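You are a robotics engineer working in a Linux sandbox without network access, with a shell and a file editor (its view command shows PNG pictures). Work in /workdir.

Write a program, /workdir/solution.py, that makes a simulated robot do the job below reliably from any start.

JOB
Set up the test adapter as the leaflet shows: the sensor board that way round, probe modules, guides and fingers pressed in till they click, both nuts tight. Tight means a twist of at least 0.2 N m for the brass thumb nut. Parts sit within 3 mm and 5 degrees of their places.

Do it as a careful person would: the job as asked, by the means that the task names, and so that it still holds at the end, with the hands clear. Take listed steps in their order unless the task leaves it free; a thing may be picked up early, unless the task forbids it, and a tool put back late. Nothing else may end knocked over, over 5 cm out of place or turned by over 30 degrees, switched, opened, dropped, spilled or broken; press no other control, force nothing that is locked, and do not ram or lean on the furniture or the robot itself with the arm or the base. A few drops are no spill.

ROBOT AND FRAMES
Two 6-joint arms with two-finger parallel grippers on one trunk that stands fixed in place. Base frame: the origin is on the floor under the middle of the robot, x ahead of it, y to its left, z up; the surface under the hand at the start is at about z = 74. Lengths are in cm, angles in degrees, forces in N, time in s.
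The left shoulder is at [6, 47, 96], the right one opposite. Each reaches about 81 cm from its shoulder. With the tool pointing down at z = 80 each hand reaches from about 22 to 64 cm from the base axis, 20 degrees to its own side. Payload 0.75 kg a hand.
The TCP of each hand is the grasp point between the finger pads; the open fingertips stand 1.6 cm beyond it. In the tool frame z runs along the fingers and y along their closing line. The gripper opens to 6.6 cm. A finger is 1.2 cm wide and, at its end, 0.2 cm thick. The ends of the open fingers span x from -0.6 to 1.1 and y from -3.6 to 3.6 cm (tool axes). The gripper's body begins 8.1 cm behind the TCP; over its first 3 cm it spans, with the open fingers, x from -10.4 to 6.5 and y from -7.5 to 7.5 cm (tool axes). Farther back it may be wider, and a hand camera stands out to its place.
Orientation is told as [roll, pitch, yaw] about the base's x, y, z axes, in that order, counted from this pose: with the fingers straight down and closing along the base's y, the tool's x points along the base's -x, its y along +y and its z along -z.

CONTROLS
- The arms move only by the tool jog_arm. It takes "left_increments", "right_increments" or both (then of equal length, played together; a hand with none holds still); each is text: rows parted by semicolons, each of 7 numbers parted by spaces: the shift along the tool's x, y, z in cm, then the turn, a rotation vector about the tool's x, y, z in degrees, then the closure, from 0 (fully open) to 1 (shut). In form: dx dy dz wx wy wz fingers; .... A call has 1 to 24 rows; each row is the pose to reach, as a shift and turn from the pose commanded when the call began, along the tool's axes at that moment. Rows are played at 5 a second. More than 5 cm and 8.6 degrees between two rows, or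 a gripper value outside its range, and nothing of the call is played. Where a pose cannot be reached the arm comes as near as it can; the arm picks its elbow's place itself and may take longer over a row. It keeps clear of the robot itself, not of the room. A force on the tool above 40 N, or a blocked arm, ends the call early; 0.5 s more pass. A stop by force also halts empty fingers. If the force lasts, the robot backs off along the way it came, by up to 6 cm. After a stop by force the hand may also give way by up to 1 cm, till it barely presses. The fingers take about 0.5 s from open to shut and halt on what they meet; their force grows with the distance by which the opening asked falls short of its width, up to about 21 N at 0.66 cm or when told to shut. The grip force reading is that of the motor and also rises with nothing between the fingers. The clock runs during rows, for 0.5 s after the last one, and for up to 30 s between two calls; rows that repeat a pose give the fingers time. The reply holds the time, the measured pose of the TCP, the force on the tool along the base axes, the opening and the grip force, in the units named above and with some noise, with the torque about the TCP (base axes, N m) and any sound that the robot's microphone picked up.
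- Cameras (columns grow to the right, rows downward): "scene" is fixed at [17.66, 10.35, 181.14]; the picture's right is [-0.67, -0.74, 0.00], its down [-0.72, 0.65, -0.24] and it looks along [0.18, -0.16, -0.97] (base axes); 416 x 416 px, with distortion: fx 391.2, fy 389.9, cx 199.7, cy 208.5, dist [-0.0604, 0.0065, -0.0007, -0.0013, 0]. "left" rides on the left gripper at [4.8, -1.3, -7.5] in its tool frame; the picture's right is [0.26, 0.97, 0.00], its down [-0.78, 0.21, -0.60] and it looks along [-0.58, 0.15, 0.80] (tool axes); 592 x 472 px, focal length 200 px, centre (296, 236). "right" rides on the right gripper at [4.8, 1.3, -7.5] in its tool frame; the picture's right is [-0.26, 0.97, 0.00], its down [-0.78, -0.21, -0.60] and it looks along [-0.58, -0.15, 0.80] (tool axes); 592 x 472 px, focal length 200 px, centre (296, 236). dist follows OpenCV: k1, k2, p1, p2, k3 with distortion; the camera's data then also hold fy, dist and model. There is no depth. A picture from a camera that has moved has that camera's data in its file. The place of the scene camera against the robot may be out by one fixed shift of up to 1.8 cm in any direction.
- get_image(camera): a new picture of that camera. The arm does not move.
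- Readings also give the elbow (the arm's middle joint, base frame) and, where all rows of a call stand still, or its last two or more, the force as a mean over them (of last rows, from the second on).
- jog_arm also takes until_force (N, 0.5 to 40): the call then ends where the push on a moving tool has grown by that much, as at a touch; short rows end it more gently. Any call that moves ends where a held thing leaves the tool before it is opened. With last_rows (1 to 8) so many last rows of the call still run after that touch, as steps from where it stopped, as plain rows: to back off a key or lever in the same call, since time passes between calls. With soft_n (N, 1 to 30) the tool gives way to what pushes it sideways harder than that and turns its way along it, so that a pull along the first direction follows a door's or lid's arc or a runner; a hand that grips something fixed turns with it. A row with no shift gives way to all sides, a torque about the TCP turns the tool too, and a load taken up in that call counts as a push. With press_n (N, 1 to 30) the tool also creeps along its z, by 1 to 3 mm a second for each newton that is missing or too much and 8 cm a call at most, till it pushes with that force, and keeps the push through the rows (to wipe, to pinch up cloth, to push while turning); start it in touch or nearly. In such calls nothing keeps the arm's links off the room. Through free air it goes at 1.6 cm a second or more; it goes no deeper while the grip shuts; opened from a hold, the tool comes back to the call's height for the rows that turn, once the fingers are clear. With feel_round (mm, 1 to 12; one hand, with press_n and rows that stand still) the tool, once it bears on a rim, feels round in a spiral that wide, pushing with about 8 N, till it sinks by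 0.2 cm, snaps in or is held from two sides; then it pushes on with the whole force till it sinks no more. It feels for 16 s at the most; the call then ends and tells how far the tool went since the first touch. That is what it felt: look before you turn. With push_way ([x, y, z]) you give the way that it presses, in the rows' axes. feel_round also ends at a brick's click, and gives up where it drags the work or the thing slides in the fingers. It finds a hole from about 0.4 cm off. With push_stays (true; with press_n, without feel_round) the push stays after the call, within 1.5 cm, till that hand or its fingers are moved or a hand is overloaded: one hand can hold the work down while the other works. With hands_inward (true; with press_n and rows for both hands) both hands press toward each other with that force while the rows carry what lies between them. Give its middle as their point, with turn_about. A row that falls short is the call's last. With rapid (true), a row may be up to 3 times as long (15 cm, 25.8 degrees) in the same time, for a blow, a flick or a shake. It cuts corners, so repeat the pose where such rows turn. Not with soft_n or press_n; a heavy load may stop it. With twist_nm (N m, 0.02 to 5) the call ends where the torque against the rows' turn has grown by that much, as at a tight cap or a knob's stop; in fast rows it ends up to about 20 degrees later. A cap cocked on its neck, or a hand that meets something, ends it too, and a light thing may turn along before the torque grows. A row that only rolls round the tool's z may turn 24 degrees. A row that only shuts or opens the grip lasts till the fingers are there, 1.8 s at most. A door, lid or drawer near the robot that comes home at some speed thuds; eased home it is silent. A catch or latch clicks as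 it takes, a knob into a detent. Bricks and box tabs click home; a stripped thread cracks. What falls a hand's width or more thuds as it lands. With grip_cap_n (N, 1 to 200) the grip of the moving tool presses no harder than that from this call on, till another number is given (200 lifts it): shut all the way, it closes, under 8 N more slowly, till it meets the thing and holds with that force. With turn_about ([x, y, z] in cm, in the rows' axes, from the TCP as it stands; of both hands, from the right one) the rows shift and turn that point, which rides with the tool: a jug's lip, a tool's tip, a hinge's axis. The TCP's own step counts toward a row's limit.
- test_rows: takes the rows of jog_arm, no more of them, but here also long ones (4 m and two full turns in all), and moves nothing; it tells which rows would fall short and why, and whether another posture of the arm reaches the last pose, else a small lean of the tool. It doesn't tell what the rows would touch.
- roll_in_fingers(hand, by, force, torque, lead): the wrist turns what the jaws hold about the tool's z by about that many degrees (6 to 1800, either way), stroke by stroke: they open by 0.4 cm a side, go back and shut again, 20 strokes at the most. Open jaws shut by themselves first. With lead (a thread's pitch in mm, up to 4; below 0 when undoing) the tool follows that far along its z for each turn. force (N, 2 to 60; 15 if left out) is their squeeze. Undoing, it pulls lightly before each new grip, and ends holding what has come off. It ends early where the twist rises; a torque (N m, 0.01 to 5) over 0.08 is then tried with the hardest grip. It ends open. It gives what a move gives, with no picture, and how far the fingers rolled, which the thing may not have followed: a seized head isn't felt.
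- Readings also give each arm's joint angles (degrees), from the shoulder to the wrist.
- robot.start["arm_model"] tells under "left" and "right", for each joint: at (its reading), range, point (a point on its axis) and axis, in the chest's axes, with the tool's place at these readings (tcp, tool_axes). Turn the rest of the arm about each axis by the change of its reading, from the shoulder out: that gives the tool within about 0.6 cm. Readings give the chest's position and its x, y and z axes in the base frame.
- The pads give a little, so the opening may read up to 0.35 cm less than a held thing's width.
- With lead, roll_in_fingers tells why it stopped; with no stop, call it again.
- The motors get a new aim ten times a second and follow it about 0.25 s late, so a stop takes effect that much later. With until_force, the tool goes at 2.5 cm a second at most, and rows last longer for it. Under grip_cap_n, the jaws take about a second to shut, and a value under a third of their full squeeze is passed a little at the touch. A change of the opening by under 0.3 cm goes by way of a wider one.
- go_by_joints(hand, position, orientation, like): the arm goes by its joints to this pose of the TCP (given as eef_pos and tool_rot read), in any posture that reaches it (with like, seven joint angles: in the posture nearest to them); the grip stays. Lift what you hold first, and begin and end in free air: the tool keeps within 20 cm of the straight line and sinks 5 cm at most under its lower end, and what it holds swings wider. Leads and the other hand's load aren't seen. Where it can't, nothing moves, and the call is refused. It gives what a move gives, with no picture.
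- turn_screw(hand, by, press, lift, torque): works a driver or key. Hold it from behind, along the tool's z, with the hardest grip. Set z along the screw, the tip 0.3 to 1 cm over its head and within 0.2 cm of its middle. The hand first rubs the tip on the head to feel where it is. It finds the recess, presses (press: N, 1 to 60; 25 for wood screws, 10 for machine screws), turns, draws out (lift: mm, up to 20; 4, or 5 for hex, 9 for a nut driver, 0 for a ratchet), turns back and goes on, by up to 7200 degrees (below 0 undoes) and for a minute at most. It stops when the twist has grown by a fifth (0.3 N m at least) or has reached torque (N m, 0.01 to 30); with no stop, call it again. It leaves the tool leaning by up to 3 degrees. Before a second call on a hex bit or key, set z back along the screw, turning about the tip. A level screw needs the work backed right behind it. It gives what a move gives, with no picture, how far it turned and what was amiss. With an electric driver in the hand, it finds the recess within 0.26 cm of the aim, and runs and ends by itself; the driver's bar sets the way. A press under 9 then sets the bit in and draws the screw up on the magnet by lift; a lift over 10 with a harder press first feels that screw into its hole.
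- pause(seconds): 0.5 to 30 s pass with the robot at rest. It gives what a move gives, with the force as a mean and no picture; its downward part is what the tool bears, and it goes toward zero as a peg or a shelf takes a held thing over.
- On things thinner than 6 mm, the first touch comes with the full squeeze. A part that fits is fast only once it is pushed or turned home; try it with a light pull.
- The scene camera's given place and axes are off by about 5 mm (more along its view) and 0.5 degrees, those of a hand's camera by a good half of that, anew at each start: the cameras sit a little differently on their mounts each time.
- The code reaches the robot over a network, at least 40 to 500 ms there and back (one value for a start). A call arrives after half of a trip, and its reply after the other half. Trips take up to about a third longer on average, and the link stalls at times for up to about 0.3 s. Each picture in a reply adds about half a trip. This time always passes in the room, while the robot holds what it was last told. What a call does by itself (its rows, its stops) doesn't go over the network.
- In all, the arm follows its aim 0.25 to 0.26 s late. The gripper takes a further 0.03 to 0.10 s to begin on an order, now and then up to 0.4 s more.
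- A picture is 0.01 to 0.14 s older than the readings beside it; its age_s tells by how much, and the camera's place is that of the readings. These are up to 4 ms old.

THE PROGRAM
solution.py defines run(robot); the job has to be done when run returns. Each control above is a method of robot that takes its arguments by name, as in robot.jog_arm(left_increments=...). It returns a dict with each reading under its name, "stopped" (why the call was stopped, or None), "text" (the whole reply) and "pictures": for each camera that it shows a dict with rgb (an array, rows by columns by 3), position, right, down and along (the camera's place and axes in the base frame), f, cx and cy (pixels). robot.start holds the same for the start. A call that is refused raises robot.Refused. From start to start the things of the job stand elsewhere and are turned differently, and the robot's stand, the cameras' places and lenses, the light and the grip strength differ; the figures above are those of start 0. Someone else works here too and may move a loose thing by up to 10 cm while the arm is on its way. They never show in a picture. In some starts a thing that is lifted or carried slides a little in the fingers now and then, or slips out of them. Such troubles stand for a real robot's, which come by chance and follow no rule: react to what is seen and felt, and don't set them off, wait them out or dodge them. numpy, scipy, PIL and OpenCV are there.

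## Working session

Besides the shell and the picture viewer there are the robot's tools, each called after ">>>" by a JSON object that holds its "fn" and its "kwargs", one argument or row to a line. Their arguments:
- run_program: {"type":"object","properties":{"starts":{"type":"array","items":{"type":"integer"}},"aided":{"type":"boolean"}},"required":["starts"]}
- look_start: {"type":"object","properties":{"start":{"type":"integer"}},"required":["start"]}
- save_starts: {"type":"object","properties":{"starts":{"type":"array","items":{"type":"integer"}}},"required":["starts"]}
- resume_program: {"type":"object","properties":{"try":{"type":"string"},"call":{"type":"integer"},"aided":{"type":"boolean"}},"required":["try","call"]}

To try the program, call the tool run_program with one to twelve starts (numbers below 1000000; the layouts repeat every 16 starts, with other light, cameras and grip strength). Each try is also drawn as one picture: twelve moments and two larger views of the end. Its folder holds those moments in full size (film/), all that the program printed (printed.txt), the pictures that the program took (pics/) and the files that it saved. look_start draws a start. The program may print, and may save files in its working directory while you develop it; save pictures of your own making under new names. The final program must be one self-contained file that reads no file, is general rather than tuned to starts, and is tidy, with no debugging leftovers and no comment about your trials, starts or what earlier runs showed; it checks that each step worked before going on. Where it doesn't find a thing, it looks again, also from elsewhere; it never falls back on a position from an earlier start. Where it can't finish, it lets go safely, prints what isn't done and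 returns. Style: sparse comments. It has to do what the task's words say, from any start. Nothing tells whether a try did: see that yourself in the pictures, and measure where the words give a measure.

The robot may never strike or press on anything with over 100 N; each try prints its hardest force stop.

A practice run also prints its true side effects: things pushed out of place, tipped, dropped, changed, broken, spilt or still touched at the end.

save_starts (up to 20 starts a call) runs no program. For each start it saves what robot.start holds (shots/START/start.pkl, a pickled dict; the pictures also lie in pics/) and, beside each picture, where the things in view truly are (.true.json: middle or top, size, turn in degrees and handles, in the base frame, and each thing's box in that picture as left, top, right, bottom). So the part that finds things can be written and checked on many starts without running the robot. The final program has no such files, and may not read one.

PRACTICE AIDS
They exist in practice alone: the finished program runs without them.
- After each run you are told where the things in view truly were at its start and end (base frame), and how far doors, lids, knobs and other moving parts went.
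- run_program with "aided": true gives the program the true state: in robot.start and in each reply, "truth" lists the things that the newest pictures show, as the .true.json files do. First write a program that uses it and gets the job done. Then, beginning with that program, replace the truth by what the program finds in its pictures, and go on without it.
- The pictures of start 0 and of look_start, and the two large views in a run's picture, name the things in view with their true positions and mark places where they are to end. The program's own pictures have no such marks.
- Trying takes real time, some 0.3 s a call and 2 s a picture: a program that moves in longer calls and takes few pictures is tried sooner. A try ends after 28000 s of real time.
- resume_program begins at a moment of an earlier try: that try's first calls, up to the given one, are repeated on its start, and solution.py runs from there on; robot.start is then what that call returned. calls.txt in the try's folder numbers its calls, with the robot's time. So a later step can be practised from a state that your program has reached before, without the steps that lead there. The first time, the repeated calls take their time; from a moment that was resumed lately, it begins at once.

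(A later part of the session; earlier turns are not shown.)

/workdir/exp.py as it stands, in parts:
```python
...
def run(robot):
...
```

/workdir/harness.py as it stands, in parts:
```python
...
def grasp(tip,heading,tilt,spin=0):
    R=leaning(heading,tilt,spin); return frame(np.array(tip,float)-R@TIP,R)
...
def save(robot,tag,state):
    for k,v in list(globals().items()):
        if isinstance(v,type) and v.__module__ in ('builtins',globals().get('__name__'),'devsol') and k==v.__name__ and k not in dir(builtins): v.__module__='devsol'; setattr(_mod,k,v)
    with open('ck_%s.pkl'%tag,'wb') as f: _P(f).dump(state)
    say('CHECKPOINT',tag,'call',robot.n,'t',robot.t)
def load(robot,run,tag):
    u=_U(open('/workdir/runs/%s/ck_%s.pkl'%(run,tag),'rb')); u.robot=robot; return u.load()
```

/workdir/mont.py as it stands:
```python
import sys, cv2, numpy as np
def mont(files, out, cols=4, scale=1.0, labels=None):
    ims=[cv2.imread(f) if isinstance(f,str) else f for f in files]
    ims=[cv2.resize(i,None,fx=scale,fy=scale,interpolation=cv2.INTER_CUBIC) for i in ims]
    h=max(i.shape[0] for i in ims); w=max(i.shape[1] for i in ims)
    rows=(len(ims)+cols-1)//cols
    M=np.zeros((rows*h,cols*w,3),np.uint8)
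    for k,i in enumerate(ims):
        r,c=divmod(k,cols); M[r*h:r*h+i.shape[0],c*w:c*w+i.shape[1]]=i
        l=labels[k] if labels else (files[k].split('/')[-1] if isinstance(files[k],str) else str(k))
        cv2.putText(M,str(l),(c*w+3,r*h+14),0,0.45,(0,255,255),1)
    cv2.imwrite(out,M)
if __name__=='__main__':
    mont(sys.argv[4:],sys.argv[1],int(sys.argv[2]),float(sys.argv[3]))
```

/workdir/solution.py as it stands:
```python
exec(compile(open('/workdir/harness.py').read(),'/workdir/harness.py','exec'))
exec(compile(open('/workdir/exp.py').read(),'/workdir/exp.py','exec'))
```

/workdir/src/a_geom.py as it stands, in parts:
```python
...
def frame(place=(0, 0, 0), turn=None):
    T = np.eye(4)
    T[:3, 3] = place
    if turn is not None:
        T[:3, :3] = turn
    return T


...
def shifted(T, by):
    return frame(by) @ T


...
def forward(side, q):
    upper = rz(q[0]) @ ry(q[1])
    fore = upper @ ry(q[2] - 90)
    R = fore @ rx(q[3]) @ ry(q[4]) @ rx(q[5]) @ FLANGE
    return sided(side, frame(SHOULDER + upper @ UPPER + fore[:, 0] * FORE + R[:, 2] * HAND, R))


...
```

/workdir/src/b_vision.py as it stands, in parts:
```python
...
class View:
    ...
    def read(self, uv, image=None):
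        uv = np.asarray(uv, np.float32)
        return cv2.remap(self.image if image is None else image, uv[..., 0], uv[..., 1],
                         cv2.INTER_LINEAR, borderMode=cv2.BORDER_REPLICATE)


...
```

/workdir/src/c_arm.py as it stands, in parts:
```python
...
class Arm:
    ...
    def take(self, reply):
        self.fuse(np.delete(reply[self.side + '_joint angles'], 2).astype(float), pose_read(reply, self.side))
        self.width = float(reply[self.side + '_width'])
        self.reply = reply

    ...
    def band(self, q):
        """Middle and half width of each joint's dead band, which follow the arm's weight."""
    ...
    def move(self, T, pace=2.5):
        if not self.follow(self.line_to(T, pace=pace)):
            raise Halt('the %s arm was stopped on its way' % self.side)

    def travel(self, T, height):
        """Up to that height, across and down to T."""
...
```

```bash
cd /workdir; cat runs/011_start0/out.txt; ls runs/011_start0/s
```

```text
mount True
mount True
base [ 0.   -0.   -0.01 -0.   -0.11  0.  ] [-0.01 -0.1  -0.06  1.16  0.19 -1.06] [58.48 -4.37 76.08  0.99]
base [ 0.04 -0.01  0.01 -0.07 -0.03 -0.03] [-0.1   0.02 -0.14  1.46 -0.11 -2.66] [58.42 -4.63 76.08 -0.41]
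base [-0.01 -0.01 -0.02 -0.03  0.02  0.06] [-0.11  0.06 -0.24  1.5  -0.04 -2.68] [58.4  -4.64 76.08 -0.35]
base [ 0.    0.01 -0.01 -0.11  0.16 -0.03] [-0.3  -0.34 -0.09  1.8  -1.68  4.59] [58.87 -4.17 76.08  0.21]
base [ 0.05  0.   -0.   -0.07 -0.08 -0.08] [-0.28 -0.28  0.12  1.87 -2.51  4.29] [59.08 -3.94 76.08  0.37]
base [ 0.03  0.04 -0.03  0.02 -0.09  0.03] [-0.28 -0.29  0.17  1.83 -2.57  4.31] [59.1  -3.92 76.08  0.41]
CHECKPOINT calib call 17 t 37.3
== slot 0
tray 0.73 [-0.05 -0.08 -0.14 -0.09  0.08  0.33]
move [-0.04 -0.02  0.01 -0.07  0.3   0.05] [ 31.53  32.81 119.48 -31.1  -15.23  14.62]
tray 0.60 [ 0.12  0.06  0.04  0.04 -0.14 -0.13]
settle [-0.01  0.02  0.04  0.06 -0.23  0.03] 1
grip 2.87 21.3 [-0.12  0.09  0.04  0.16 -0.03  0.12]
lifted 0.62 22 [0.05 0.01 0.05 1.16 1.4  0.02] 2.87
hover [ 0.12  0.11  0.26  0.23 -0.27 -0.28] [ 37.58  62.6   46.21  27.55  36.3  -46.7 ]
base [ 0.04 -0.01  0.02  0.05  0.08  0.  ] [-0.23 -0.21  0.04  1.76 -2.51  4.41] [59.13 -3.89 76.08  0.37]
held 0.75 28 [ 0.07 -0.02  0.06  0.57  1.92  1.29]
moved [-0.07 -0.05  0.83 -0.35  0.16  0.12] e [ 0.1   0.83  0.57  0.33 -0.52 -0.18] F [2.7, 1.0, 2.2] 2.87
settle [ 0.2   0.01  0.24  0.22 -0.26 -0.13] 3 [ 38.48  63.08  48.76  26.23  31.26 -45.9 ]
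h0.6 [ 0.15  0.03  0.79  0.18 -0.52 -0.3 ] e [ 0.07  0.69  0.24  0.29 -0.48 -0.22] F [0.1, -0.3, 1.5] 2.88
h0.3 [ 0.17  0.03  0.67  0.19 -0.63 -0.36] e [ 0.05  0.97  0.22  0.67  0.14 -0.59] F [-2.1, -2.3, 4.1] 2.88
h0.0 [ 0.21  0.14  0.66  0.49 -1.09 -0.02] e [0.06 1.47 0.09 0.22 0.28 0.17] F [-2.1, -1.7, 7.6] 2.88
in 0.69 26 [-0.02  0.04 -0.02  3.25 -0.69  1.02] 2.88
F2.5 [ 0.18  0.15  0.61  0.31 -1.21  0.24] e [ 0.04  1.82  0.38 -0.36  0.65  0.42] F [-7.9, -5.3, 10.8] 2.87
F5.0 [ 0.12  0.09  0.53 -0.19 -1.17  0.61] e [ 0.03  2.1   0.9  -0.35  0.56  0.25] F [-8.2, -5.7, 14.3] 2.87
F7.5 [ 0.09  0.06  0.47 -0.5  -1.43  0.93] e [ 0.    2.52  1.04 -0.78  1.04  0.58] F [3.7, 1.6, 14.5] 2.86
F10.0 [-0.07 -0.23 -0.07 -1.34 -0.69  0.93] e [ 0.06  2.57  1.49 -0.29  0.68 -0.44] F [-8.9, -7.3, 18.7] 2.86
F12.5 [-0.09 -0.24 -0.07 -1.38 -0.69  0.79] e [ 0.02  3.06  1.53 -0.73  1.29 -0.7 ] F [8.2, 6.6, 19.0] 2.86
F15.0 [-0.14 -0.27 -0.06 -1.63 -0.33  0.74] e [ 0.    3.39  2.18 -0.67  1.09 -1.53] F [-1.5, -0.1, 20.2] 2.86
F17.5 [-0.18 -0.26 -0.07 -1.67 -0.42  0.92] e [-0.01  3.81  2.32 -1.46  1.61 -1.18] F [11.5, 9.3, 22.2] 2.86
F20.0 [-0.18 -0.28 -0.06 -1.86 -0.44  0.86] e [-0.06  4.24  2.58 -1.59  2.01 -1.6 ] F [16.3, 14.5, 24.1] 2.86
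pressed 0.47 17 [ 0.   -0.02 -0.01  0.13  1.31 -0.5 ] 2.86
seat err [-0.2  -0.3  -0.08 -1.71  0.91  0.33] 
relax [-0.23 -0.25 -0.1  -1.61 -0.34  0.83] e [ 0.02  0.02 -0.17 -0.53  0.18  0.37] F [9.3, 7.4, -2.6] 2.86
open [-0.05 -0.49 -0.1  -1.84 -0.31  0.47] e [ 0.18  0.04 -0.11  0.15  0.07 -0.31] F [1.5, 1.1, -2.2] 3.37
base [ 0.02 -0.02 -0.01  0.05  0.02  0.08] [-0.22 -0.21  0.04  1.75 -2.52  4.41] [59.13 -3.89 76.08  0.39]
final 0.48 [ 0.06  0.09  0.14  0.18  0.62 -1.96]
CHECKPOINT m0 call 51 t 77.5
== slot 5
tray 0.75 [ 0.05  0.01  0.03 -0.06  0.03 -0.48]
move [-0.05 -0.18  0.07 -0.26  0.09 -0.31] [ 32.63  23.47 126.04 -64.39  25.9  101.54]
tray 0.64 [ 0.   -0.02  0.02  0.05 -0.06 -0.12]
settle [-0.02  0.    0.09  0.39 -0.39 -0.06] 2
grip 1.4 21.1 [-0.05 -0.03  0.09  0.2  -0.41 -0.07]
lifted 0.72 23 [ 0.07 -0.01  0.02 -1.31 -0.33 -0.55] 1.4
hover [ 0.15  0.04  0.16  0.19 -0.34 -0.11] [ 41.6   60.17  43.46 -23.05  59.85  44.83]
base [ 0.03  0.04  0.03 -0.11  0.05 -0.04] [-0.22 -0.13 -0.08  1.77 -2.51  4.38] [59.17 -3.85 76.08  0.42]
held 0.66 21 [ 0.02 -0.02  0.01 -0.82  0.05 -1.42]
moved [-0.03  0.01  0.92 -0.24  0.01 -0.06] e [-0.22  0.76  0.68  0.34 -0.47 -0.26] F [1.5, 2.0, 2.8] 1.4
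settle [ 0.03 -0.02  0.08  0.24 -0.01  0.06] 0 [ 41.34  60.98  44.87 -22.9   56.63  44.4 ]
h0.6 [ 0.   -0.07  0.67 -0.3   0.1   0.02] e [-0.12  0.85  0.69 -0.16 -0.61  0.39] F [-2.8, -2.1, 4.3] 1.4
h0.3 [ 0.09 -0.1   0.57 -0.22 -0.01  0.05] e [-0.05  1.1   0.66  0.21 -0.76  0.61] F [-4.0, -3.4, 8.6] 1.4
h0.0 [ 0.13 -0.07  0.55  0.07 -0.04 -0.21] e [-0.01  1.61  0.63  0.44 -1.05  0.43] F [-9.2, -7.5, 13.3] 1.4
in 0.66 21 [ 0.01 -0.01  0.   -0.46  0.24 -0.05] 1.4
F2.5 [ 0.14 -0.03  0.53  0.38  0.08 -0.25] e [ 0.08  1.95  0.87  0.88 -0.66  0.54] F [-13.5, -11.3, 16.2] 1.4
F5.0 [ 0.11 -0.06  0.51  1.06  0.55 -0.78] e [ 0.3   2.41  0.99  0.86 -0.35  0.41] F [-11.2, -10.2, 18.2] 1.41
   << 73 jog_arm None heard: snap
F7.5 [ 0.   -0.06 -0.02  1.35  1.14 -0.86] e [0.44 2.31 1.26 0.93 0.13 0.61] F [-7.6, -8.6, 16.9] 1.41
F10.0 [-0.07 -0.09 -0.05  1.68  1.51 -1.16] e [0.55 2.76 1.34 1.16 0.34 0.56] F [5.7, 3.6, 19.0] 1.41
F12.5 [-0.08 -0.11 -0.05  2.03  1.68 -1.4 ] e [0.65 3.23 1.39 1.52 0.75 0.46] F [10.3, 6.2, 21.1] 1.41
F15.0 [-0.09 -0.11 -0.06  2.46  2.02 -1.67] e [0.81 3.58 1.69 1.6  0.97 0.53] F [4.6, 0.3, 22.2] 1.41
F17.5 [-0.09 -0.13 -0.12  2.83  2.27 -1.9 ] e [0.95 3.92 1.88 1.82 1.33 0.53] F [12.8, 7.3, 24.6] 1.44
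F20.0 [-0.26 -0.11 -0.38  3.23  2.74 -2.31] e [0.99 4.24 1.8  1.95 1.76 0.22] F [3.7, -1.0, 23.0] 1.44
pressed 0.37 11 [ 0.06 -0.03  0.06 -0.69  0.86 -0.03] 1.44
seat err [-0.21 -0.16 -0.32  2.56  3.65 -2.34] 
relax [-0.28 -0.02 -0.44  3.16  2.83 -2.21] e [-0.08 -0.29  0.48 -0.07 -0.25  0.17] F [10.4, 10.3, 0.5] 1.44
open [-0.29 -0.04 -0.53  3.15  2.78 -2.12] e [-0.07 -0.26  0.22 -0.01  0.03  0.18] F [8.4, 8.3, -1.2] 1.88
base [-0.01  0.   -0.01 -0.06  0.06 -0.06] [-0.22 -0.14 -0.06  1.77 -2.53  4.39] [59.17 -3.84 76.08  0.41]
final 0.93 [ 0.14 -0.01 -0.08  1.07 -2.51 -0.37]
CHECKPOINT m5 call 83 t 115.9
== slot 4
tray 0.73 [ 0.01  0.09 -0.01  0.02  0.05  0.2 ]
move [-0.14 -0.08 -0.13 -0.12  0.06 -0.17] [ 43.86  32.47 109.98 -61.26  36.83 105.45]
tray 0.68 [ 0.   -0.01 -0.03  0.04 -0.01  0.02]
settle [-0.07 -0.04 -0.01 -0.02 -0.21  0.02] 1
grip 1.41 21.0 [-0.06 -0.01  0.09  0.28 -0.24  0.13]
lifted 0.80 26 [ 0.07 -0.03  0.06 -0.83 -1.57 -0.79] 1.41
hover [ 0.11  0.13  0.14  0.2  -0.35  0.06] [ 44.27  60.6   44.82 -30.71  55.81  52.41]
base [ 0.03  0.03  0.04 -0.04  0.   -0.05] [-0.22 -0.11 -0.09  1.79 -2.54  4.36] [59.18 -3.83 76.08  0.41]
held 0.75 26 [-0.03 -0.03 -0.06 -1.58 -1.08 -1.19]
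moved [ 0.05 -0.07  0.89 -0.3   0.01  0.04] e [-0.11  0.7   0.74  0.26 -0.44  0.03] F [-0.2, -0.7, 4.0] 1.4
settle [ 0.2   0.08  0.22  0.43 -0.4  -0.09] 3 [ 43.61  61.4   45.9  -28.68  53.01  50.95]
h0.6 [-0.06  0.22  0.92  0.53 -0.4  -0.04] e [ 0.16 -0.84  0.23 -0.26 -0.34  0.02] F [9.6, 10.6, -3.6] 1.4
h0.3 [ 0.1   0.27  0.83  0.12 -1.09  0.35] e [ 0.04  1.25  0.41 -0.16 -0.23  0.28] F [-7.3, -7.0, 8.6] 1.4
h0.0 [ 0.19  0.26  0.83  0.35 -1.06  0.49] e [-0.34  1.9   0.38  0.61 -0.02  0.05] F [-11.2, -8.8, 12.7] 1.4
in 0.71 24 [-0.01 -0.01 -0.   -0.22  0.55 -0.19] 1.4
F2.5 [ 0.19  0.27  0.81  0.99 -0.62  0.03] e [-0.15  2.24  0.79  0.78  0.18  0.08] F [-9.0, -8.5, 15.8] 1.4
F5.0 [ 0.16  0.26  0.81  1.45 -0.26 -0.36] e [-0.04  2.64  1.06  1.17  0.38  0.01] F [-6.0, -4.9, 18.5] 1.4
F7.5 [ 0.14  0.24  0.81  1.91  0.3  -1.01] e [ 0.11  2.87  1.78  1.31  0.13 -0.02] F [-8.1, -8.5, 20.4] 1.4
F10.0 [ 0.09  0.2   0.71  2.39  0.72 -1.39] e [ 0.27  3.27  1.86  1.63  0.49 -0.11] F [6.7, 6.4, 22.7] 1.41
F12.5 [ 0.05  0.16  0.68  3.02  1.39 -2.1 ] e [ 0.47  3.58  2.36  1.56  0.41 -0.18] F [-8.2, -9.0, 25.5] 1.42
F15.0 [-0.1   0.08  0.42  3.43  2.02 -2.53] e [ 0.63  3.96  2.25  1.73  0.8  -0.31] F [5.8, 2.5, 24.4] 1.42
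F17.5 [-0.2  -0.03  0.29  3.76  2.7  -3.04] e [ 0.81  4.3   2.49  1.78  0.78 -0.28] F [-0.5, -4.4, 26.6] 1.43
F20.0 [-0.22 -0.11  0.22  3.61  2.95 -2.64] e [0.93 4.69 2.62 2.23 1.09 0.44] F [3.1, -0.6, 30.2] 1.42
pressed 0.38 13 [-0.04 -0.01 -0.05  0.01 -0.75 -0.63] 1.42
seat err [-0.29 -0.11  0.16  3.56  2.22 -3.28] 
relax [-0.26 -0.05  0.18  3.24  2.85 -2.03] e [-0.07 -0.08  0.09  0.1   0.03  0.57] F [3.2, 3.6, -0.2] 1.41
open [-0.16  0.06  0.34  3.65  2.66 -2.18] e [-0.05 -0.03  0.22  0.04  0.2   0.35] F [7.1, 5.8, -1.2] 1.89
base [ 0.    0.02  0.01 -0.06 -0.03 -0.03] [-0.22 -0.11 -0.1   1.8  -2.54  4.37] [59.18 -3.82 76.08  0.4 ]
final 0.65 [ 0.02  0.04  0.08  1.41  0.16 -0.32]
CHECKPOINT m4 call 115 t 152.5
000_pre.jpg
001_lifted.jpg
002_hover.jpg
003_in.jpg
004_pressed.jpg
005_final.jpg
006_pre.jpg
007_lifted.jpg
008_hover.jpg
009_in.jpg
010_pressed.jpg
011_final.jpg
012_pre.jpg
013_lifted.jpg
014_hover.jpg
015_in.jpg
016_pressed.jpg
017_final.jpg
```

```bash
cd /workdir; cat > crops.py <<'E'
import sys,cv2,glob
from mont import mont
out,cols,x,y,w,h,s=sys.argv[1],int(sys.argv[2]),*map(int,sys.argv[3:7]),float(sys.argv[7])
fs=sys.argv[8:]
mont([cv2.imread(f)[y:y+h,x:x+w] for f in fs],out,cols,s,[f.split('/')[-1][:-4] for f in fs])
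E
python3 crops.py v/a.png 6 420 260 340 300 0.95 runs/011_start0/s/*.jpg
```

```text
(no output)
```

View /workdir/v/a.png

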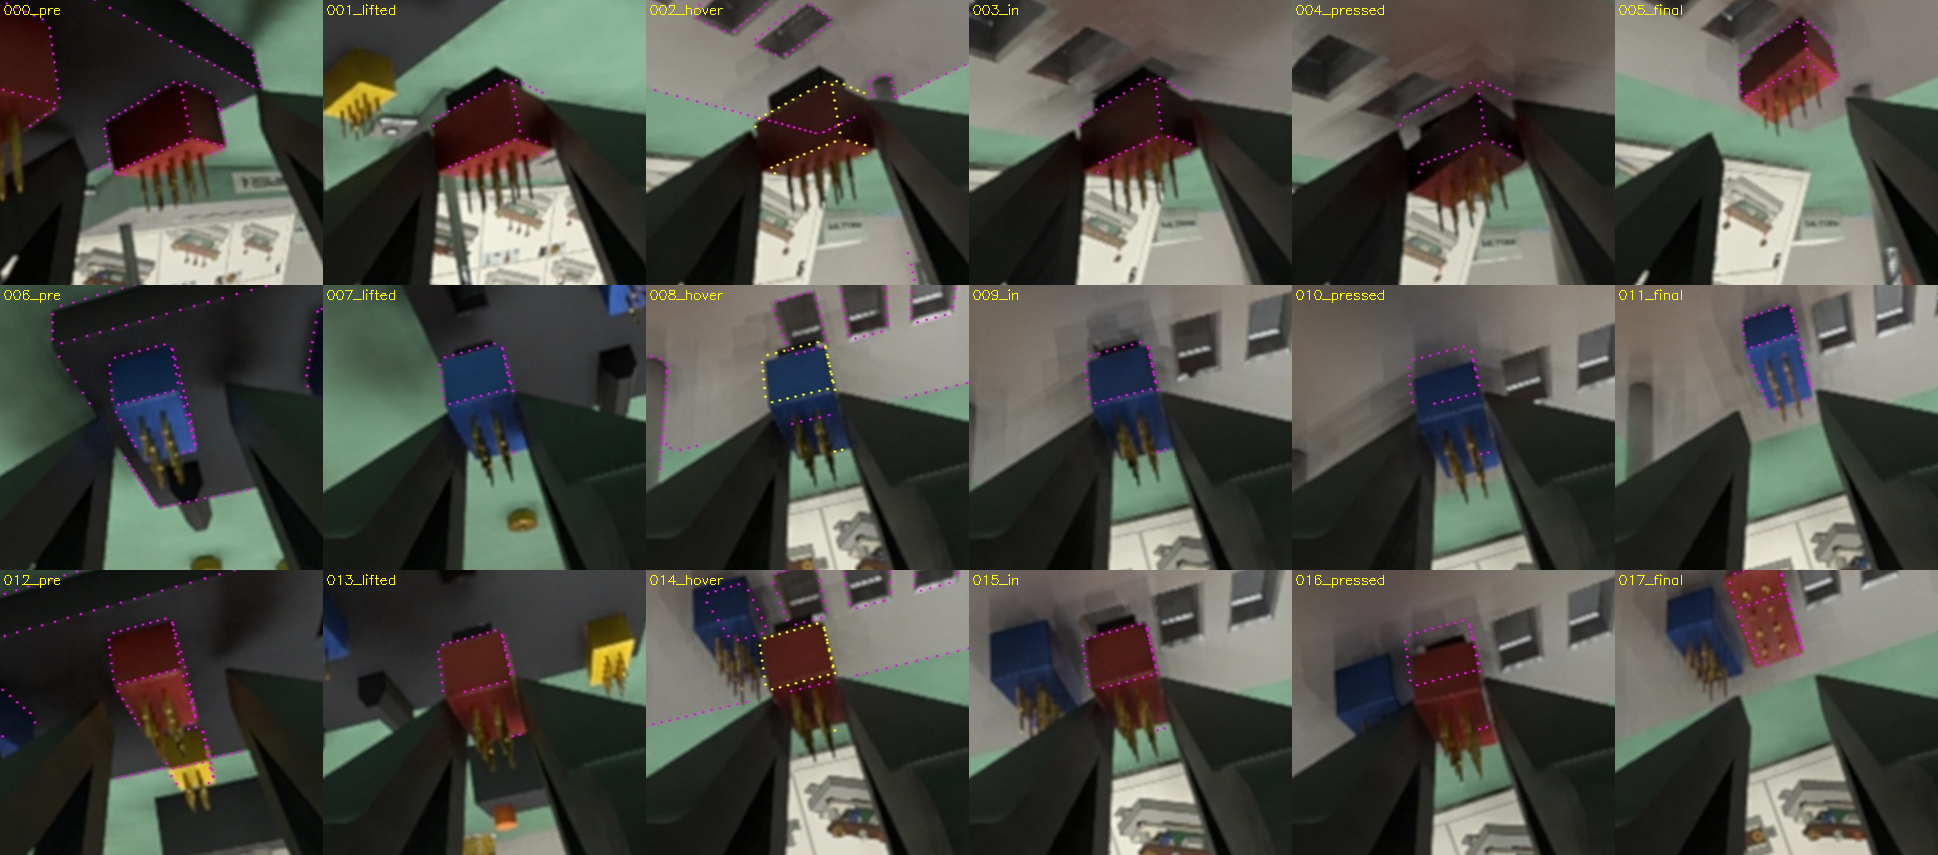

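```bash
cd /workdir
cat > replay.py <<'E'
import pickle,os,sys
def readlog(run):
    f=open('/workdir/runs/%s/log.pkl'%run,'rb'); L=[]
    while True:
        try: L.append(pickle.load(f))
        except (EOFError,pickle.UnpicklingError): return L
class Done(BaseException): pass
class Fake:
    class Refused(Exception): pass
    def __init__(s,run): s.L=readlog(run); s.start=s.L[0][2]; s.k=0
    def __getattr__(s,name):
        def call(**kw):
            s.k+=1
            if s.k>=len(s.L): raise Done()
            n,k,r=s.L[s.k]; assert n==name,(s.k,n,name)
            if 'refused' in r: raise s.Refused(r['refused'])
            return r
        return call
E
cat > t1.py <<'E'
from replay import *
os.makedirs('/tmp/rp',exist_ok=True); os.chdir('/tmp/rp')
exec(open('/workdir/solution.py').read())
F=Fake('011_start0'); old=Arm.send
def send(self,aims,*a,**k):
    q0,a0=self.q.copy(),self.aim.copy(); r=old(self,aims,*a,**k)
    if self.side=='right' and np.abs(self.aim-a0).max()<8 and F.k>17 and np.abs(self.aim-a0).max()>0:
        m,h=self.band(self.q)
        if self.reply['right_ft_force'][2]<6: print(F.k,len(aims),'daim',self.aim-a0,'dq',self.q-q0,'e/h',(self.aim-self.q-m)/h)
    return r
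Arm.send=send
run(F)
E
python3 t1.py
```

```text
24 2 daim [ 0.    0.   -0.31 -0.47  0.82  0.59] dq [-0.1   0.02 -0.45 -1.37  0.73  1.5 ] e/h [-0.66  0.82 -0.92 -0.42  1.66  0.55]
31 3 daim [ 0.98  0.55  3.19 -1.39 -5.2   0.67] dq [ 0.83  0.68  1.94 -1.89 -4.73  1.18] e/h [ 0.77  0.79  1.43  2.21 -2.73 -1.3 ]
32 2 daim [ 0.    0.    0.    0.5  -0.27 -0.33] dq [-0.    0.08  0.01  0.24 -0.08 -0.21] e/h [ 0.79  0.72  1.4   3.92 -3.73 -2.13]
33 2 daim [ 0.    0.    0.    0.14 -0.3  -0.02] dq [ 0.04 -0.05  0.49  0.34 -0.83  0.03] e/h [ 0.5   0.76  0.18  2.6  -0.93 -2.52]
34 4 daim [ 0.   -2.11  0.   -0.45  0.51 -0.05] dq [ 0.03 -0.22  0.06 -0.07  0.58 -0.21] e/h [ 0.23 -1.04  0.02  0.05 -1.3  -1.43]
35 4 daim [ 0.    2.06  0.    0.36 -1.24 -0.13] dq [-0.04  0.28 -0.24  0.09 -1.   -0.1 ] e/h [ 0.55  0.66  0.61  1.91 -2.54 -1.59]
36 3 daim [ 0.    0.4   0.    0.4   0.38 -0.42] dq [ 0.02  0.12  0.02  0.02 -0.24 -0.05] e/h [ 0.4   0.92  0.55  4.45  0.74 -4.23]
48 3 daim [ 0.06 -4.24 -2.56  1.63 -2.01  1.6 ] dq [-0.02 -0.02  0.17  0.52 -0.18 -0.37] e/h [ 0.17  0.02 -0.43 -3.5   0.93  2.67]
58 2 daim [0.   0.   0.   0.39 0.85 0.17] dq [-0.06  0.11 -0.28  0.62  0.75 -0.23] e/h [ 0.74  0.61 -0.25  0.47  1.72  1.17]
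59 2 daim [ 0.    0.    0.    0.66 -0.4  -1.  ] dq [ 0.04  0.01 -0.05  0.76  0.07 -1.12] e/h [ 0.47  0.59 -0.13 -0.18 -0.72  2.06]
66 3 daim [-0.33  0.55  2.71  0.51 -3.76 -0.73] dq [-0.27  0.84  1.36  0.11 -3.19 -0.46] e/h [-1.68  0.73  1.7   2.26 -2.49 -1.84]
67 3 daim [ 0.    0.32  0.   -0.44 -0.31  0.5 ] dq [-0.1   0.23 -0.01  0.05 -0.17 -0.16] e/h [-0.93  0.82  1.72 -1.05 -3.22  2.82]
80 3 daim [-1.   -4.27 -1.75 -1.94 -1.75 -0.19] dq [ 0.08  0.29 -0.48  0.07  0.25 -0.17] e/h [-0.59 -0.28  1.19 -0.48 -1.29  1.24]
82 4 daim [ 0.65 -5.82  3.85  0.28  1.66 -0.17] dq [ 0.27 -4.92  3.4   0.44  1.76 -0.31] e/h [ 2.4  -1.17  1.68 -1.14 -0.34  2.24]
89 2 daim [ 0.    0.18  0.    0.63  0.45 -0.39] dq [-0.04  0.2  -0.06  0.29  0.01 -0.14] e/h [ 1.82  1.07 -0.4   0.19  1.77  2.  ]
95 3 daim [-0.77  0.71  1.87  2.13 -3.3  -1.38] dq [-0.77  1.15  0.38  1.87 -2.83 -1.48] e/h [-0.81  0.68  1.84  1.7  -2.3   0.23]
96 2 daim [ 0.    0.    0.    0.25 -0.07  0.04] dq [-0.16 -0.    0.03  0.47 -0.18 -0.06] e/h [ 0.44  0.68  1.76  0.21 -1.7   0.95]
97 3 daim [ 0.45  0.    0.   -0.77  0.46  0.59] dq [ 0.12  0.01  0.19 -0.57 -0.08  0.53] e/h [ 3.02  0.67  1.29 -1.1   1.15  1.37]
98 3 daim [ 0.   -2.02  0.    0.79  0.1  -0.83] dq [ 0.14 -0.28  0.41  0.28  0.28 -0.48] e/h [ 1.95 -1.01  0.28  2.24  0.21 -1.13]
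99 2 daim [ 0.    0.    0.56 -1.08 -1.62  1.25] dq [ 0.09 -0.2   0.44 -0.48 -1.23  1.07] e/h [ 1.25 -0.81  0.58 -1.76 -1.81  0.15]
112 3 daim [-0.91 -4.7  -2.58 -2.25 -1.1  -0.42] dq [ 0.07  0.08 -0.09 -0.1  -0.03 -0.57] e/h [-0.57 -0.08  0.22  0.68  0.14  4.06]
114 4 daim [ 0.76 -6.3   4.51  0.03  1.15 -0.05] dq [ 0.49 -5.44  4.57 -0.02  0.97  0.23] e/h [ 1.66 -0.91  0.42  0.54  1.98  0.44]
```

```bash
cd /workdir; cp exp.py exp_mod1.py; cat > exp.py <<'E'
def run(robot):
    robot=Spy(robot)
    A=Arm(robot,'right')
    P=shifted(frame((59,-6.7,80))@grasp((0.3,0,1.1),0,34),(0,0,0))
    A.travel(shifted(P,(0,0,2)),90); A.move(P)
    def show(tag): say(tag,'aim',A.aim-a0,'q',A.q-q0)
    def gbj(aim):
        T=forward('right',aim); turn=Rotation.from_matrix(T[:3,:3]@DOWN).as_euler('xyz',degrees=True)
        A.take(robot.go_by_joints(hand='right',position=T[:3,3].tolist(),orientation=turn.tolist(),like=np.insert(aim,2,0).tolist())); A.aim=aim.copy()
    a0=A.aim.copy(); q0=A.q.copy(); say(a0,q0,A.band(q0))
    for k in range(3): A.send([A.aim]*2); show('zero')
    gbj(a0); show('gbj'); gbj(a0); show('gbj')
    for k in range(2): A.send([A.aim]*2); show('zero')
    E=np.eye(6)
    for how in ('jog','gbj'):
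      for j,d,n in ((4,.2,6),(3,.25,6),(0,.1,6),(2,.25,6),(1,.2,4)):
        for s in ((1,-1) if j!=1 else (1,)):
            for k in range(n):
                t=robot.t
                if how=='jog': A.send([A.aim+s*d*E[j]])
                else: gbj(A.aim+s*d*E[j])
                show('%s j%d %.1fs'%(how,j,robot.t-t))
E
```

```text
(no output)
```

>>> {"fn": "run_program", "kwargs": {
  "starts": [0]
}}

```text
start 0: the program ran to its end; ended at 92 s after 114 calls; force stops 0; side effects: none; picture: runs/012_start0/film.png
truly, at the start (base frame, cm): white board carrier middle [38.7, 26.1, 75.8], turned -106.0 degrees; green sensor board middle [47.1, 23.7, 76.0], turned -106.0 degrees; brown bridge bar middle [54.7, 21.5, 75.7], turned -106.0 degrees; short black sleeve middle [43.7, -11.7, 74.9], turned -129.0 degrees; tall silver sleeve middle [43.5, -0.1, 75.5], turned -101.0 degrees; short black sleeve middle [50.0, 2.5, 74.9], turned -61.0 degrees; tall silver sleeve middle [39.8, -7.6, 75.5], turned -73.0 degrees; red probe module middle [46.1, -18.8, 76.1], turned -107.0 degrees; blue probe module middle [43.3, -28.0, 76.1], turned -107.0 degrees; yellow probe module middle [51.6, -20.5, 76.1], turned -107.0 degrees; yellow probe module middle [50.2, -25.1, 76.1], turned -107.0 degrees; red probe module middle [44.7, -23.4, 76.1], turned -107.0 degrees; blue probe module middle [41.9, -32.6, 76.1], turned -107.0 degrees; black board guide middle [48.9, -29.7, 75.7], turned -107.0 degrees; brass thumb nut middle [62.6, -40.3, 74.7], turned -94.0 degrees; black board guide middle [47.5, -34.3, 75.7], turned -107.0 degrees
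truly, at the end (base frame, cm): white board carrier middle [38.7, 26.1, 75.8], turned -106.0 degrees; green sensor board middle [47.1, 23.7, 76.0], turned -106.0 degrees; brown bridge bar middle [54.7, 21.5, 75.7], turned -106.0 degrees; short black sleeve middle [43.7, -11.7, 74.9], turned -129.0 degrees; tall silver sleeve middle [43.5, -0.1, 75.5], turned -101.0 degrees; short black sleeve middle [50.0, 2.5, 74.9], turned -61.0 degrees; tall silver sleeve middle [39.8, -7.6, 75.5], turned -73.0 degrees; red probe module middle [46.1, -18.8, 76.1], turned -107.0 degrees; blue probe module middle [43.3, -28.0, 76.1], turned -107.0 degrees; yellow probe module middle [51.6, -20.5, 76.1], turned -107.0 degrees; yellow probe module middle [50.2, -25.1, 76.1], turned -107.0 degrees; red probe module middle [44.7, -23.4, 76.1], turned -107.0 degrees; blue probe module middle [41.9, -32.6, 76.1], turned -107.0 degrees; black board guide middle [48.9, -29.7, 75.7], turned -107.0 degrees; brass thumb nut middle [62.6, -40.3, 74.7], turned -94.0 degrees; black board guide middle [47.5, -34.3, 75.7], turned -107.0 degrees
```

```bash
cd /workdir; cat runs/012_start0/out.txt | tr -s ' '
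```

```text
[ 44.36 58.14 45.69 -29.25 53.45 57.19] [ 44.25 58.63 45.82 -28.63 53.59 56.79] (array([ 0. , -1.37, -0.42, -0.14, -0.04, 0. ]), array([0.13, 1.03, 0.4 , 0.15, 0.19, 0.14]))
zero aim [0. 0. 0. 0. 0. 0.] q [-0. -0.01 0.07 -0.01 -0.04 0.02]
zero aim [0. 0. 0. 0. 0. 0.] q [-0.02 0.05 0.09 -0.37 -0.1 0.33]
zero aim [0. 0. 0. 0. 0. 0.] q [-0.01 0.08 0.1 -0.37 -0.12 0.35]
gbj aim [0. 0. 0. 0. 0. 0.] q [-0.01 0.05 0.16 -0.41 -0.09 0.37]
gbj aim [0. 0. 0. 0. 0. 0.] q [-0.01 0.08 0.16 -0.41 -0.11 0.38]
zero aim [0. 0. 0. 0. 0. 0.] q [-0.02 0.09 0.17 -0.36 -0.12 0.3 ]
zero aim [0. 0. 0. 0. 0. 0.] q [-0.02 0.09 0.19 -0.37 -0.12 0.31]
jog j4 0.7s aim [0. 0. 0. 0. 0.2 0. ] q [-0. 0.06 0.39 -0.49 -0.12 0.54]
jog j4 0.8s aim [0. 0. 0. 0. 0.4 0. ] q [-0.01 0.22 0.18 -0.49 0.61 0.52]
jog j4 0.8s aim [0. 0. 0. 0. 0.6 0. ] q [ 0. 0.22 0.21 -0.58 0.59 0.56]
jog j4 0.7s aim [0. 0. 0. 0. 0.8 0. ] q [ 0. 0.23 0.57 -0.7 0.41 0.6 ]
jog j4 0.8s aim [0. 0. 0. 0. 1. 0.] q [ 0.01 0.24 0.57 -0.5 0.72 0.58]
jog j4 0.8s aim [0. 0. 0. 0. 1.2 0. ] q [ 0.01 0.22 0.64 -0.46 0.71 0.58]
jog j4 0.8s aim [0. 0. 0. 0. 1. 0.] q [-0. 0.2 0.97 -0.45 0.62 0.53]
jog j4 0.7s aim [0. 0. 0. 0. 0.8 0. ] q [ 0. 0.24 0.87 -0.44 0.69 0.51]
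jog j4 1.0s aim [0. 0. 0. 0. 0.6 0. ] q [-0. 0.23 0.28 -0.42 0.8 0.34]
jog j4 0.7s aim [0. 0. 0. 0. 0.4 0. ] q [ 0.04 0.32 0.16 -0.59 0.68 0.37]
jog j4 0.8s aim [0. 0. 0. 0. 0.2 0. ] q [ 0.03 0.32 0.15 -0.39 0.4 0.25]
jog j4 0.7s aim [0. 0. 0. 0. 0. 0.] q [ 0.04 0.33 0.14 -0.39 0.39 0.26]
jog j3 0.8s aim [0. 0. 0. 0.25 0. 0. ] q [ 0.03 0.33 0.15 -0.38 0.37 0.34]
jog j3 0.7s aim [0. 0. 0. 0.5 0. 0. ] q [ 0.03 0.33 0.18 -0.37 0.32 0.43]
jog j3 0.8s aim [0. 0. 0. 0.75 0. 0. ] q [0.04 0.34 0.15 0.2 0.4 0.43]
jog j3 0.7s aim [0. 0. 0. 1. 0. 0.] q [0.04 0.33 0.2 0.21 0.34 0.52]
jog j3 0.8s aim [0. 0. 0. 1.25 0. 0. ] q [0.04 0.32 0.16 1.01 0.31 0.03]
jog j3 0.7s aim [0. 0. 0. 1.5 0. 0. ] q [0.04 0.33 0.17 1.02 0.28 0.11]
jog j3 0.8s aim [0. 0. 0. 1.25 0. 0. ] q [0.04 0.33 0.16 1.02 0.28 0.12]
jog j3 0.7s aim [0. 0. 0. 1. 0. 0.] q [0.04 0.37 0.15 0.7 0.25 0.46]
jog j3 0.8s aim [0. 0. 0. 0.75 0. 0. ] q [ 0.04 0.37 0.17 0.51 -0.03 0.43]
jog j3 0.7s aim [0. 0. 0. 0.5 0. 0. ] q [ 0.05 0.39 0.14 0.49 -0.02 0.35]
jog j3 0.8s aim [0. 0. 0. 0.25 0. 0. ] q [ 0.03 0.39 0.16 -0.05 -0.03 0.24]
jog j3 0.8s aim [0. 0. 0. 0. 0. 0.] q [ 0.02 0.4 0.07 -0.14 0.18 0.08]
jog j0 0.8s aim [0.1 0. 0. 0. 0. 0. ] q [ 0.04 0.37 0.09 -0.36 0.23 0.39]
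jog j0 0.8s aim [0.2 0. 0. 0. 0. 0. ] q [ 0.1 0.37 0.1 -0.37 0.18 0.49]
jog j0 0.7s aim [0.3 0. 0. 0. 0. 0. ] q [ 0.15 0.4 0.21 -0.55 0.14 0.75]
jog j0 0.8s aim [0.4 0. 0. 0. 0. 0. ] q [ 0.31 0.4 0.19 -0.52 0.11 0.77]
jog j0 0.7s aim [0.5 0. 0. 0. 0. 0. ] q [ 0.42 0.38 0.21 -0.48 0.03 0.76]
jog j0 0.8s aim [0.6 0. 0. 0. 0. 0. ] q [ 0.55 0.49 0.09 -0.51 0.27 0.7 ]
jog j0 0.7s aim [0.5 0. 0. 0. 0. 0. ] q [ 0.55 0.48 0.09 -0.51 0.28 0.69]
jog j0 0.8s aim [0.4 0. 0. 0. 0. 0. ] q [ 0.55 0.5 0.06 -0.51 0.28 0.63]
jog j0 0.7s aim [0.3 0. 0. 0. 0. 0. ] q [ 0.56 0.51 0.04 -0.52 0.3 0.55]
jog j0 0.9s aim [0.2 0. 0. 0. 0. 0. ] q [ 0.53 0.48 0.11 -0.51 0.19 0.45]
jog j0 0.7s aim [0.1 0. 0. 0. 0. 0. ] q [ 0.33 0.46 0.14 -0.38 0.07 0.37]
jog j0 0.8s aim [0. 0. 0. 0. 0. 0.] q [ 0.25 0.45 0.16 -0.38 -0. 0.33]
jog j2 0.7s aim [0. 0. 0.25 0. 0. 0. ] q [ 0.22 0.4 0.79 -0.36 -0.41 0.34]
jog j2 0.8s aim [0. 0. 0.5 0. 0. 0. ] q [ 0.2 0.38 0.87 -0.44 -0.43 0.32]
jog j2 0.7s aim [0. 0. 0.75 0. 0. 0. ] q [ 0.22 0.36 1.41 -0.67 -0.38 0.57]
jog j2 0.8s aim [0. 0. 1. 0. 0. 0.] q [ 0.21 0.4 1.39 -0.32 -0.09 0.27]
jog j2 0.7s aim [0. 0. 1.25 0. 0. 0. ] q [ 0.22 0.35 1.49 -0.33 -0.13 0.23]
jog j2 0.8s aim [0. 0. 1.5 0. 0. 0. ] q [ 0.21 0.36 1.84 -0.5 -0.34 0.45]
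jog j2 0.7s aim [0. 0. 1.25 0. 0. 0. ] q [ 0.2 0.4 1.67 -0.32 0.01 0.3 ]
jog j2 0.8s aim [0. 0. 1. 0. 0. 0.] q [ 0.18 0.44 1.17 -0.06 0.11 -0.06]
jog j2 0.7s aim [0. 0. 0.75 0. 0. 0. ] q [ 0.17 0.43 0.96 -0.39 -0.24 0.23]
jog j2 0.8s aim [0. 0. 0.5 0. 0. 0. ] q [ 0.17 0.48 0.88 -0.42 -0.13 0.23]
jog j2 0.8s aim [0. 0. 0.25 0. 0. 0. ] q [ 0.19 0.51 0.38 -0.36 0.21 0. ]
jog j2 0.7s aim [0. 0. 0. 0. 0. 0.] q [ 0.19 0.49 0.16 -0.3 0.1 -0.03]
jog j1 0.8s aim [0. 0.2 0. 0. 0. 0. ] q [ 0.18 0.5 0.17 -0.3 -0.12 0.15]
jog j1 0.7s aim [0. 0.4 0. 0. 0. 0. ] q [ 0.17 0.5 0.18 -0.46 -0.18 0.16]
jog j1 0.9s aim [0. 0.6 0. 0. 0. 0. ] q [ 0.18 0.47 0.56 -0.69 -0.32 0.53]
jog j1 0.7s aim [0. 0.8 0. 0. 0. 0. ] q [ 0.16 0.99 0.37 -0.37 -0.03 0.27]
gbj j4 0.8s aim [0. 0.8 0. 0. 0.2 0. ] q [ 0.18 0.98 0.39 -0.39 -0.03 0.31]
gbj j4 0.7s aim [0. 0.8 0. 0. 0.4 0. ] q [ 0.18 0.95 0.57 -0.39 -0.07 0.35]
gbj j4 0.8s aim [0. 0.8 0. 0. 0.6 0. ] q [ 0.16 0.97 0.54 -0.66 0.28 0.66]
gbj j4 0.7s aim [0. 0.8 0. 0. 0.8 0. ] q [ 0.16 1. 0.51 -0.37 0.48 0.5 ]
gbj j4 0.8s aim [0. 0.8 0. 0. 1. 0. ] q [ 0.15 1.01 0.49 -0.42 0.62 0.49]
gbj j4 0.7s aim [0. 0.8 0. 0. 1.2 0. ] q [ 0.16 0.95 0.67 -0.56 0.59 0.55]
gbj j4 0.8s aim [0. 0.8 0. 0. 1. 0. ] q [ 0.16 0.96 0.68 -0.6 0.59 0.52]
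gbj j4 0.7s aim [0. 0.8 0. 0. 0.8 0. ] q [ 0.16 1.01 0.58 -0.57 0.68 0.46]
gbj j4 0.8s aim [0. 0.8 0. 0. 0.6 0. ] q [ 0.14 1.15 -0. -0.54 0.96 0.38]
gbj j4 0.7s aim [0. 0.8 0. 0. 0.4 0. ] q [ 0.17 1.13 0.1 -0.42 0.41 0.34]
gbj j4 0.8s aim [0. 0.8 0. 0. 0.2 0. ] q [ 0.18 1.21 -0.03 -0.3 0.5 0.08]
gbj j4 0.8s aim [0. 0.8 0. 0. 0. 0. ] q [ 0.17 1.17 0.04 -0.18 0.45 0.03]
gbj j3 0.7s aim [0. 0.8 0. 0.25 0. 0. ] q [ 0.16 1.17 0.07 -0.19 0.41 0.03]
gbj j3 0.8s aim [0. 0.8 0. 0.5 0. 0. ] q [ 0.14 1.17 0.05 -0.19 0.43 0.08]
gbj j3 0.7s aim [0. 0.8 0. 0.75 0. 0. ] q [0.15 1.16 0.06 0.4 0.31 0.07]
gbj j3 0.8s aim [0. 0.8 0. 1. 0. 0. ] q [0.15 1.17 0.06 0.4 0.31 0.07]
gbj j3 0.7s aim [0. 0.8 0. 1.25 0. 0. ] q [0.15 1.18 0.06 0.4 0.3 0.08]
gbj j3 0.8s aim [0. 0.8 0. 1.5 0. 0. ] q [0.15 1.21 0.04 1. 0.27 0.07]
gbj j3 0.7s aim [0. 0.8 0. 1.25 0. 0. ] q [0.14 1.23 0.03 1. 0.25 0.06]
gbj j3 0.8s aim [0. 0.8 0. 1. 0. 0. ] q [0.12 1.18 0.11 0.72 0.19 0.14]
gbj j3 0.7s aim [0. 0.8 0. 0.75 0. 0. ] q [0.14 1.22 0.06 0.45 0.24 0.3 ]
gbj j3 0.8s aim [0. 0.8 0. 0.5 0. 0. ] q [0.15 1.24 0.03 0.42 0.23 0.25]
gbj j3 0.7s aim [0. 0.8 0. 0.25 0. 0. ] q [ 0.11 1.27 -0.02 0.24 0.22 0.33]
gbj j3 0.9s aim [0. 0.8 0. 0. 0. 0. ] q [ 0.13 1.21 0.07 0.11 -0.17 0.35]
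gbj j0 0.8s aim [0.1 0.8 0. 0. 0. 0. ] q [ 0.14 1.23 0.07 0.07 -0.13 0.37]
gbj j0 0.7s aim [0.2 0.8 0. 0. 0. 0. ] q [ 0.13 1.2 0.18 0.03 -0.21 0.35]
gbj j0 0.8s aim [0.3 0.8 0. 0. 0. 0. ] q [ 0.13 1.22 0.3 -0.04 -0.18 0.35]
gbj j0 0.7s aim [0.4 0.8 0. 0. 0. 0. ] q [ 0.21 1.2 0.46 -0.3 -0.32 0.37]
gbj j0 0.8s aim [0.5 0.8 0. 0. 0. 0. ] q [ 0.35 1.2 0.5 -0.34 -0.38 0.55]
gbj j0 0.7s aim [0.6 0.8 0. 0. 0. 0. ] q [ 0.49 1.16 0.6 -0.37 -0.36 0.68]
gbj j0 0.8s aim [0.5 0.8 0. 0. 0. 0. ] q [ 0.54 1.18 0.55 -0.37 -0.35 0.65]
gbj j0 0.7s aim [0.4 0.8 0. 0. 0. 0. ] q [ 0.55 1.19 0.53 -0.36 -0.31 0.65]
gbj j0 0.8s aim [0.3 0.8 0. 0. 0. 0. ] q [ 0.54 1.21 0.63 -0.42 -0.44 0.64]
gbj j0 0.7s aim [0.2 0.8 0. 0. 0. 0. ] q [ 0.38 1.22 0.61 -0.36 -0.44 0.46]
gbj j0 0.8s aim [0.1 0.8 0. 0. 0. 0. ] q [ 0.36 1.26 0.56 -0.53 -0.41 0.46]
gbj j0 0.8s aim [0. 0.8 0. 0. 0. 0. ] q [ 0.26 1.2 0.68 -0.57 -0.49 0.49]
gbj j2 0.7s aim [0. 0.8 0.25 0. 0. 0. ] q [ 0.24 1.24 0.66 -0.19 -0.11 0.02]
gbj j2 0.8s aim [0. 0.8 0.5 0. 0. 0. ] q [ 0.21 1.19 0.78 -0.15 -0.17 0.06]
gbj j2 0.7s aim [0. 0.8 0.75 0. 0. 0. ] q [ 0.17 1.24 0.84 -0.39 0.12 0.37]
gbj j2 0.8s aim [0. 0.8 1. 0. 0. 0. ] q [ 0.16 1.15 1.18 -0.6 0.06 0.77]
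gbj j2 0.7s aim [0. 0.8 1.25 0. 0. 0. ] q [ 0.14 1.18 1.51 -0.29 -0.1 0.2 ]
gbj j2 0.8s aim [0. 0.8 1.5 0. 0. 0. ] q [ 0.16 1.15 1.79 -0.31 -0.38 0.23]
gbj j2 0.7s aim [0. 0.8 1.25 0. 0. 0. ] q [ 0.16 1.16 1.84 -0.36 -0.38 0.27]
gbj j2 0.8s aim [0. 0.8 1. 0. 0. 0. ] q [ 0.15 1.22 1.56 -0.2 -0.1 0.08]
gbj j2 0.7s aim [0. 0.8 0.75 0. 0. 0. ] q [ 0.14 1.21 1.59 -0.38 -0.12 0.13]
gbj j2 0.8s aim [0. 0.8 0.5 0. 0. 0. ] q [ 0.12 1.26 0.96 -0.38 0.04 0.14]
gbj j2 0.7s aim [0. 0.8 0.25 0. 0. 0. ] q [ 0.13 1.29 0.86 -0.3 0.1 0.16]
gbj j2 0.8s aim [0. 0.8 0. 0. 0. 0. ] q [ 0.12 1.31 0.29 -0.17 0.06 -0.02]
gbj j1 0.7s aim [0. 1. 0. 0. 0. 0.] q [ 0.13 1.29 0.29 -0.45 0.07 0.3 ]
gbj j1 0.8s aim [0. 1.2 0. 0. 0. 0. ] q [ 0.13 1.26 0.57 -0.68 -0.35 0.63]
gbj j1 0.8s aim [0. 1.4 0. 0. 0. 0. ] q [ 0.13 1.33 0.46 -0.41 -0.22 0.52]
gbj j1 0.7s aim [0. 1.6 0. 0. 0. 0. ] q [ 0.14 1.71 0.47 -0.5 0.13 0.64]
```

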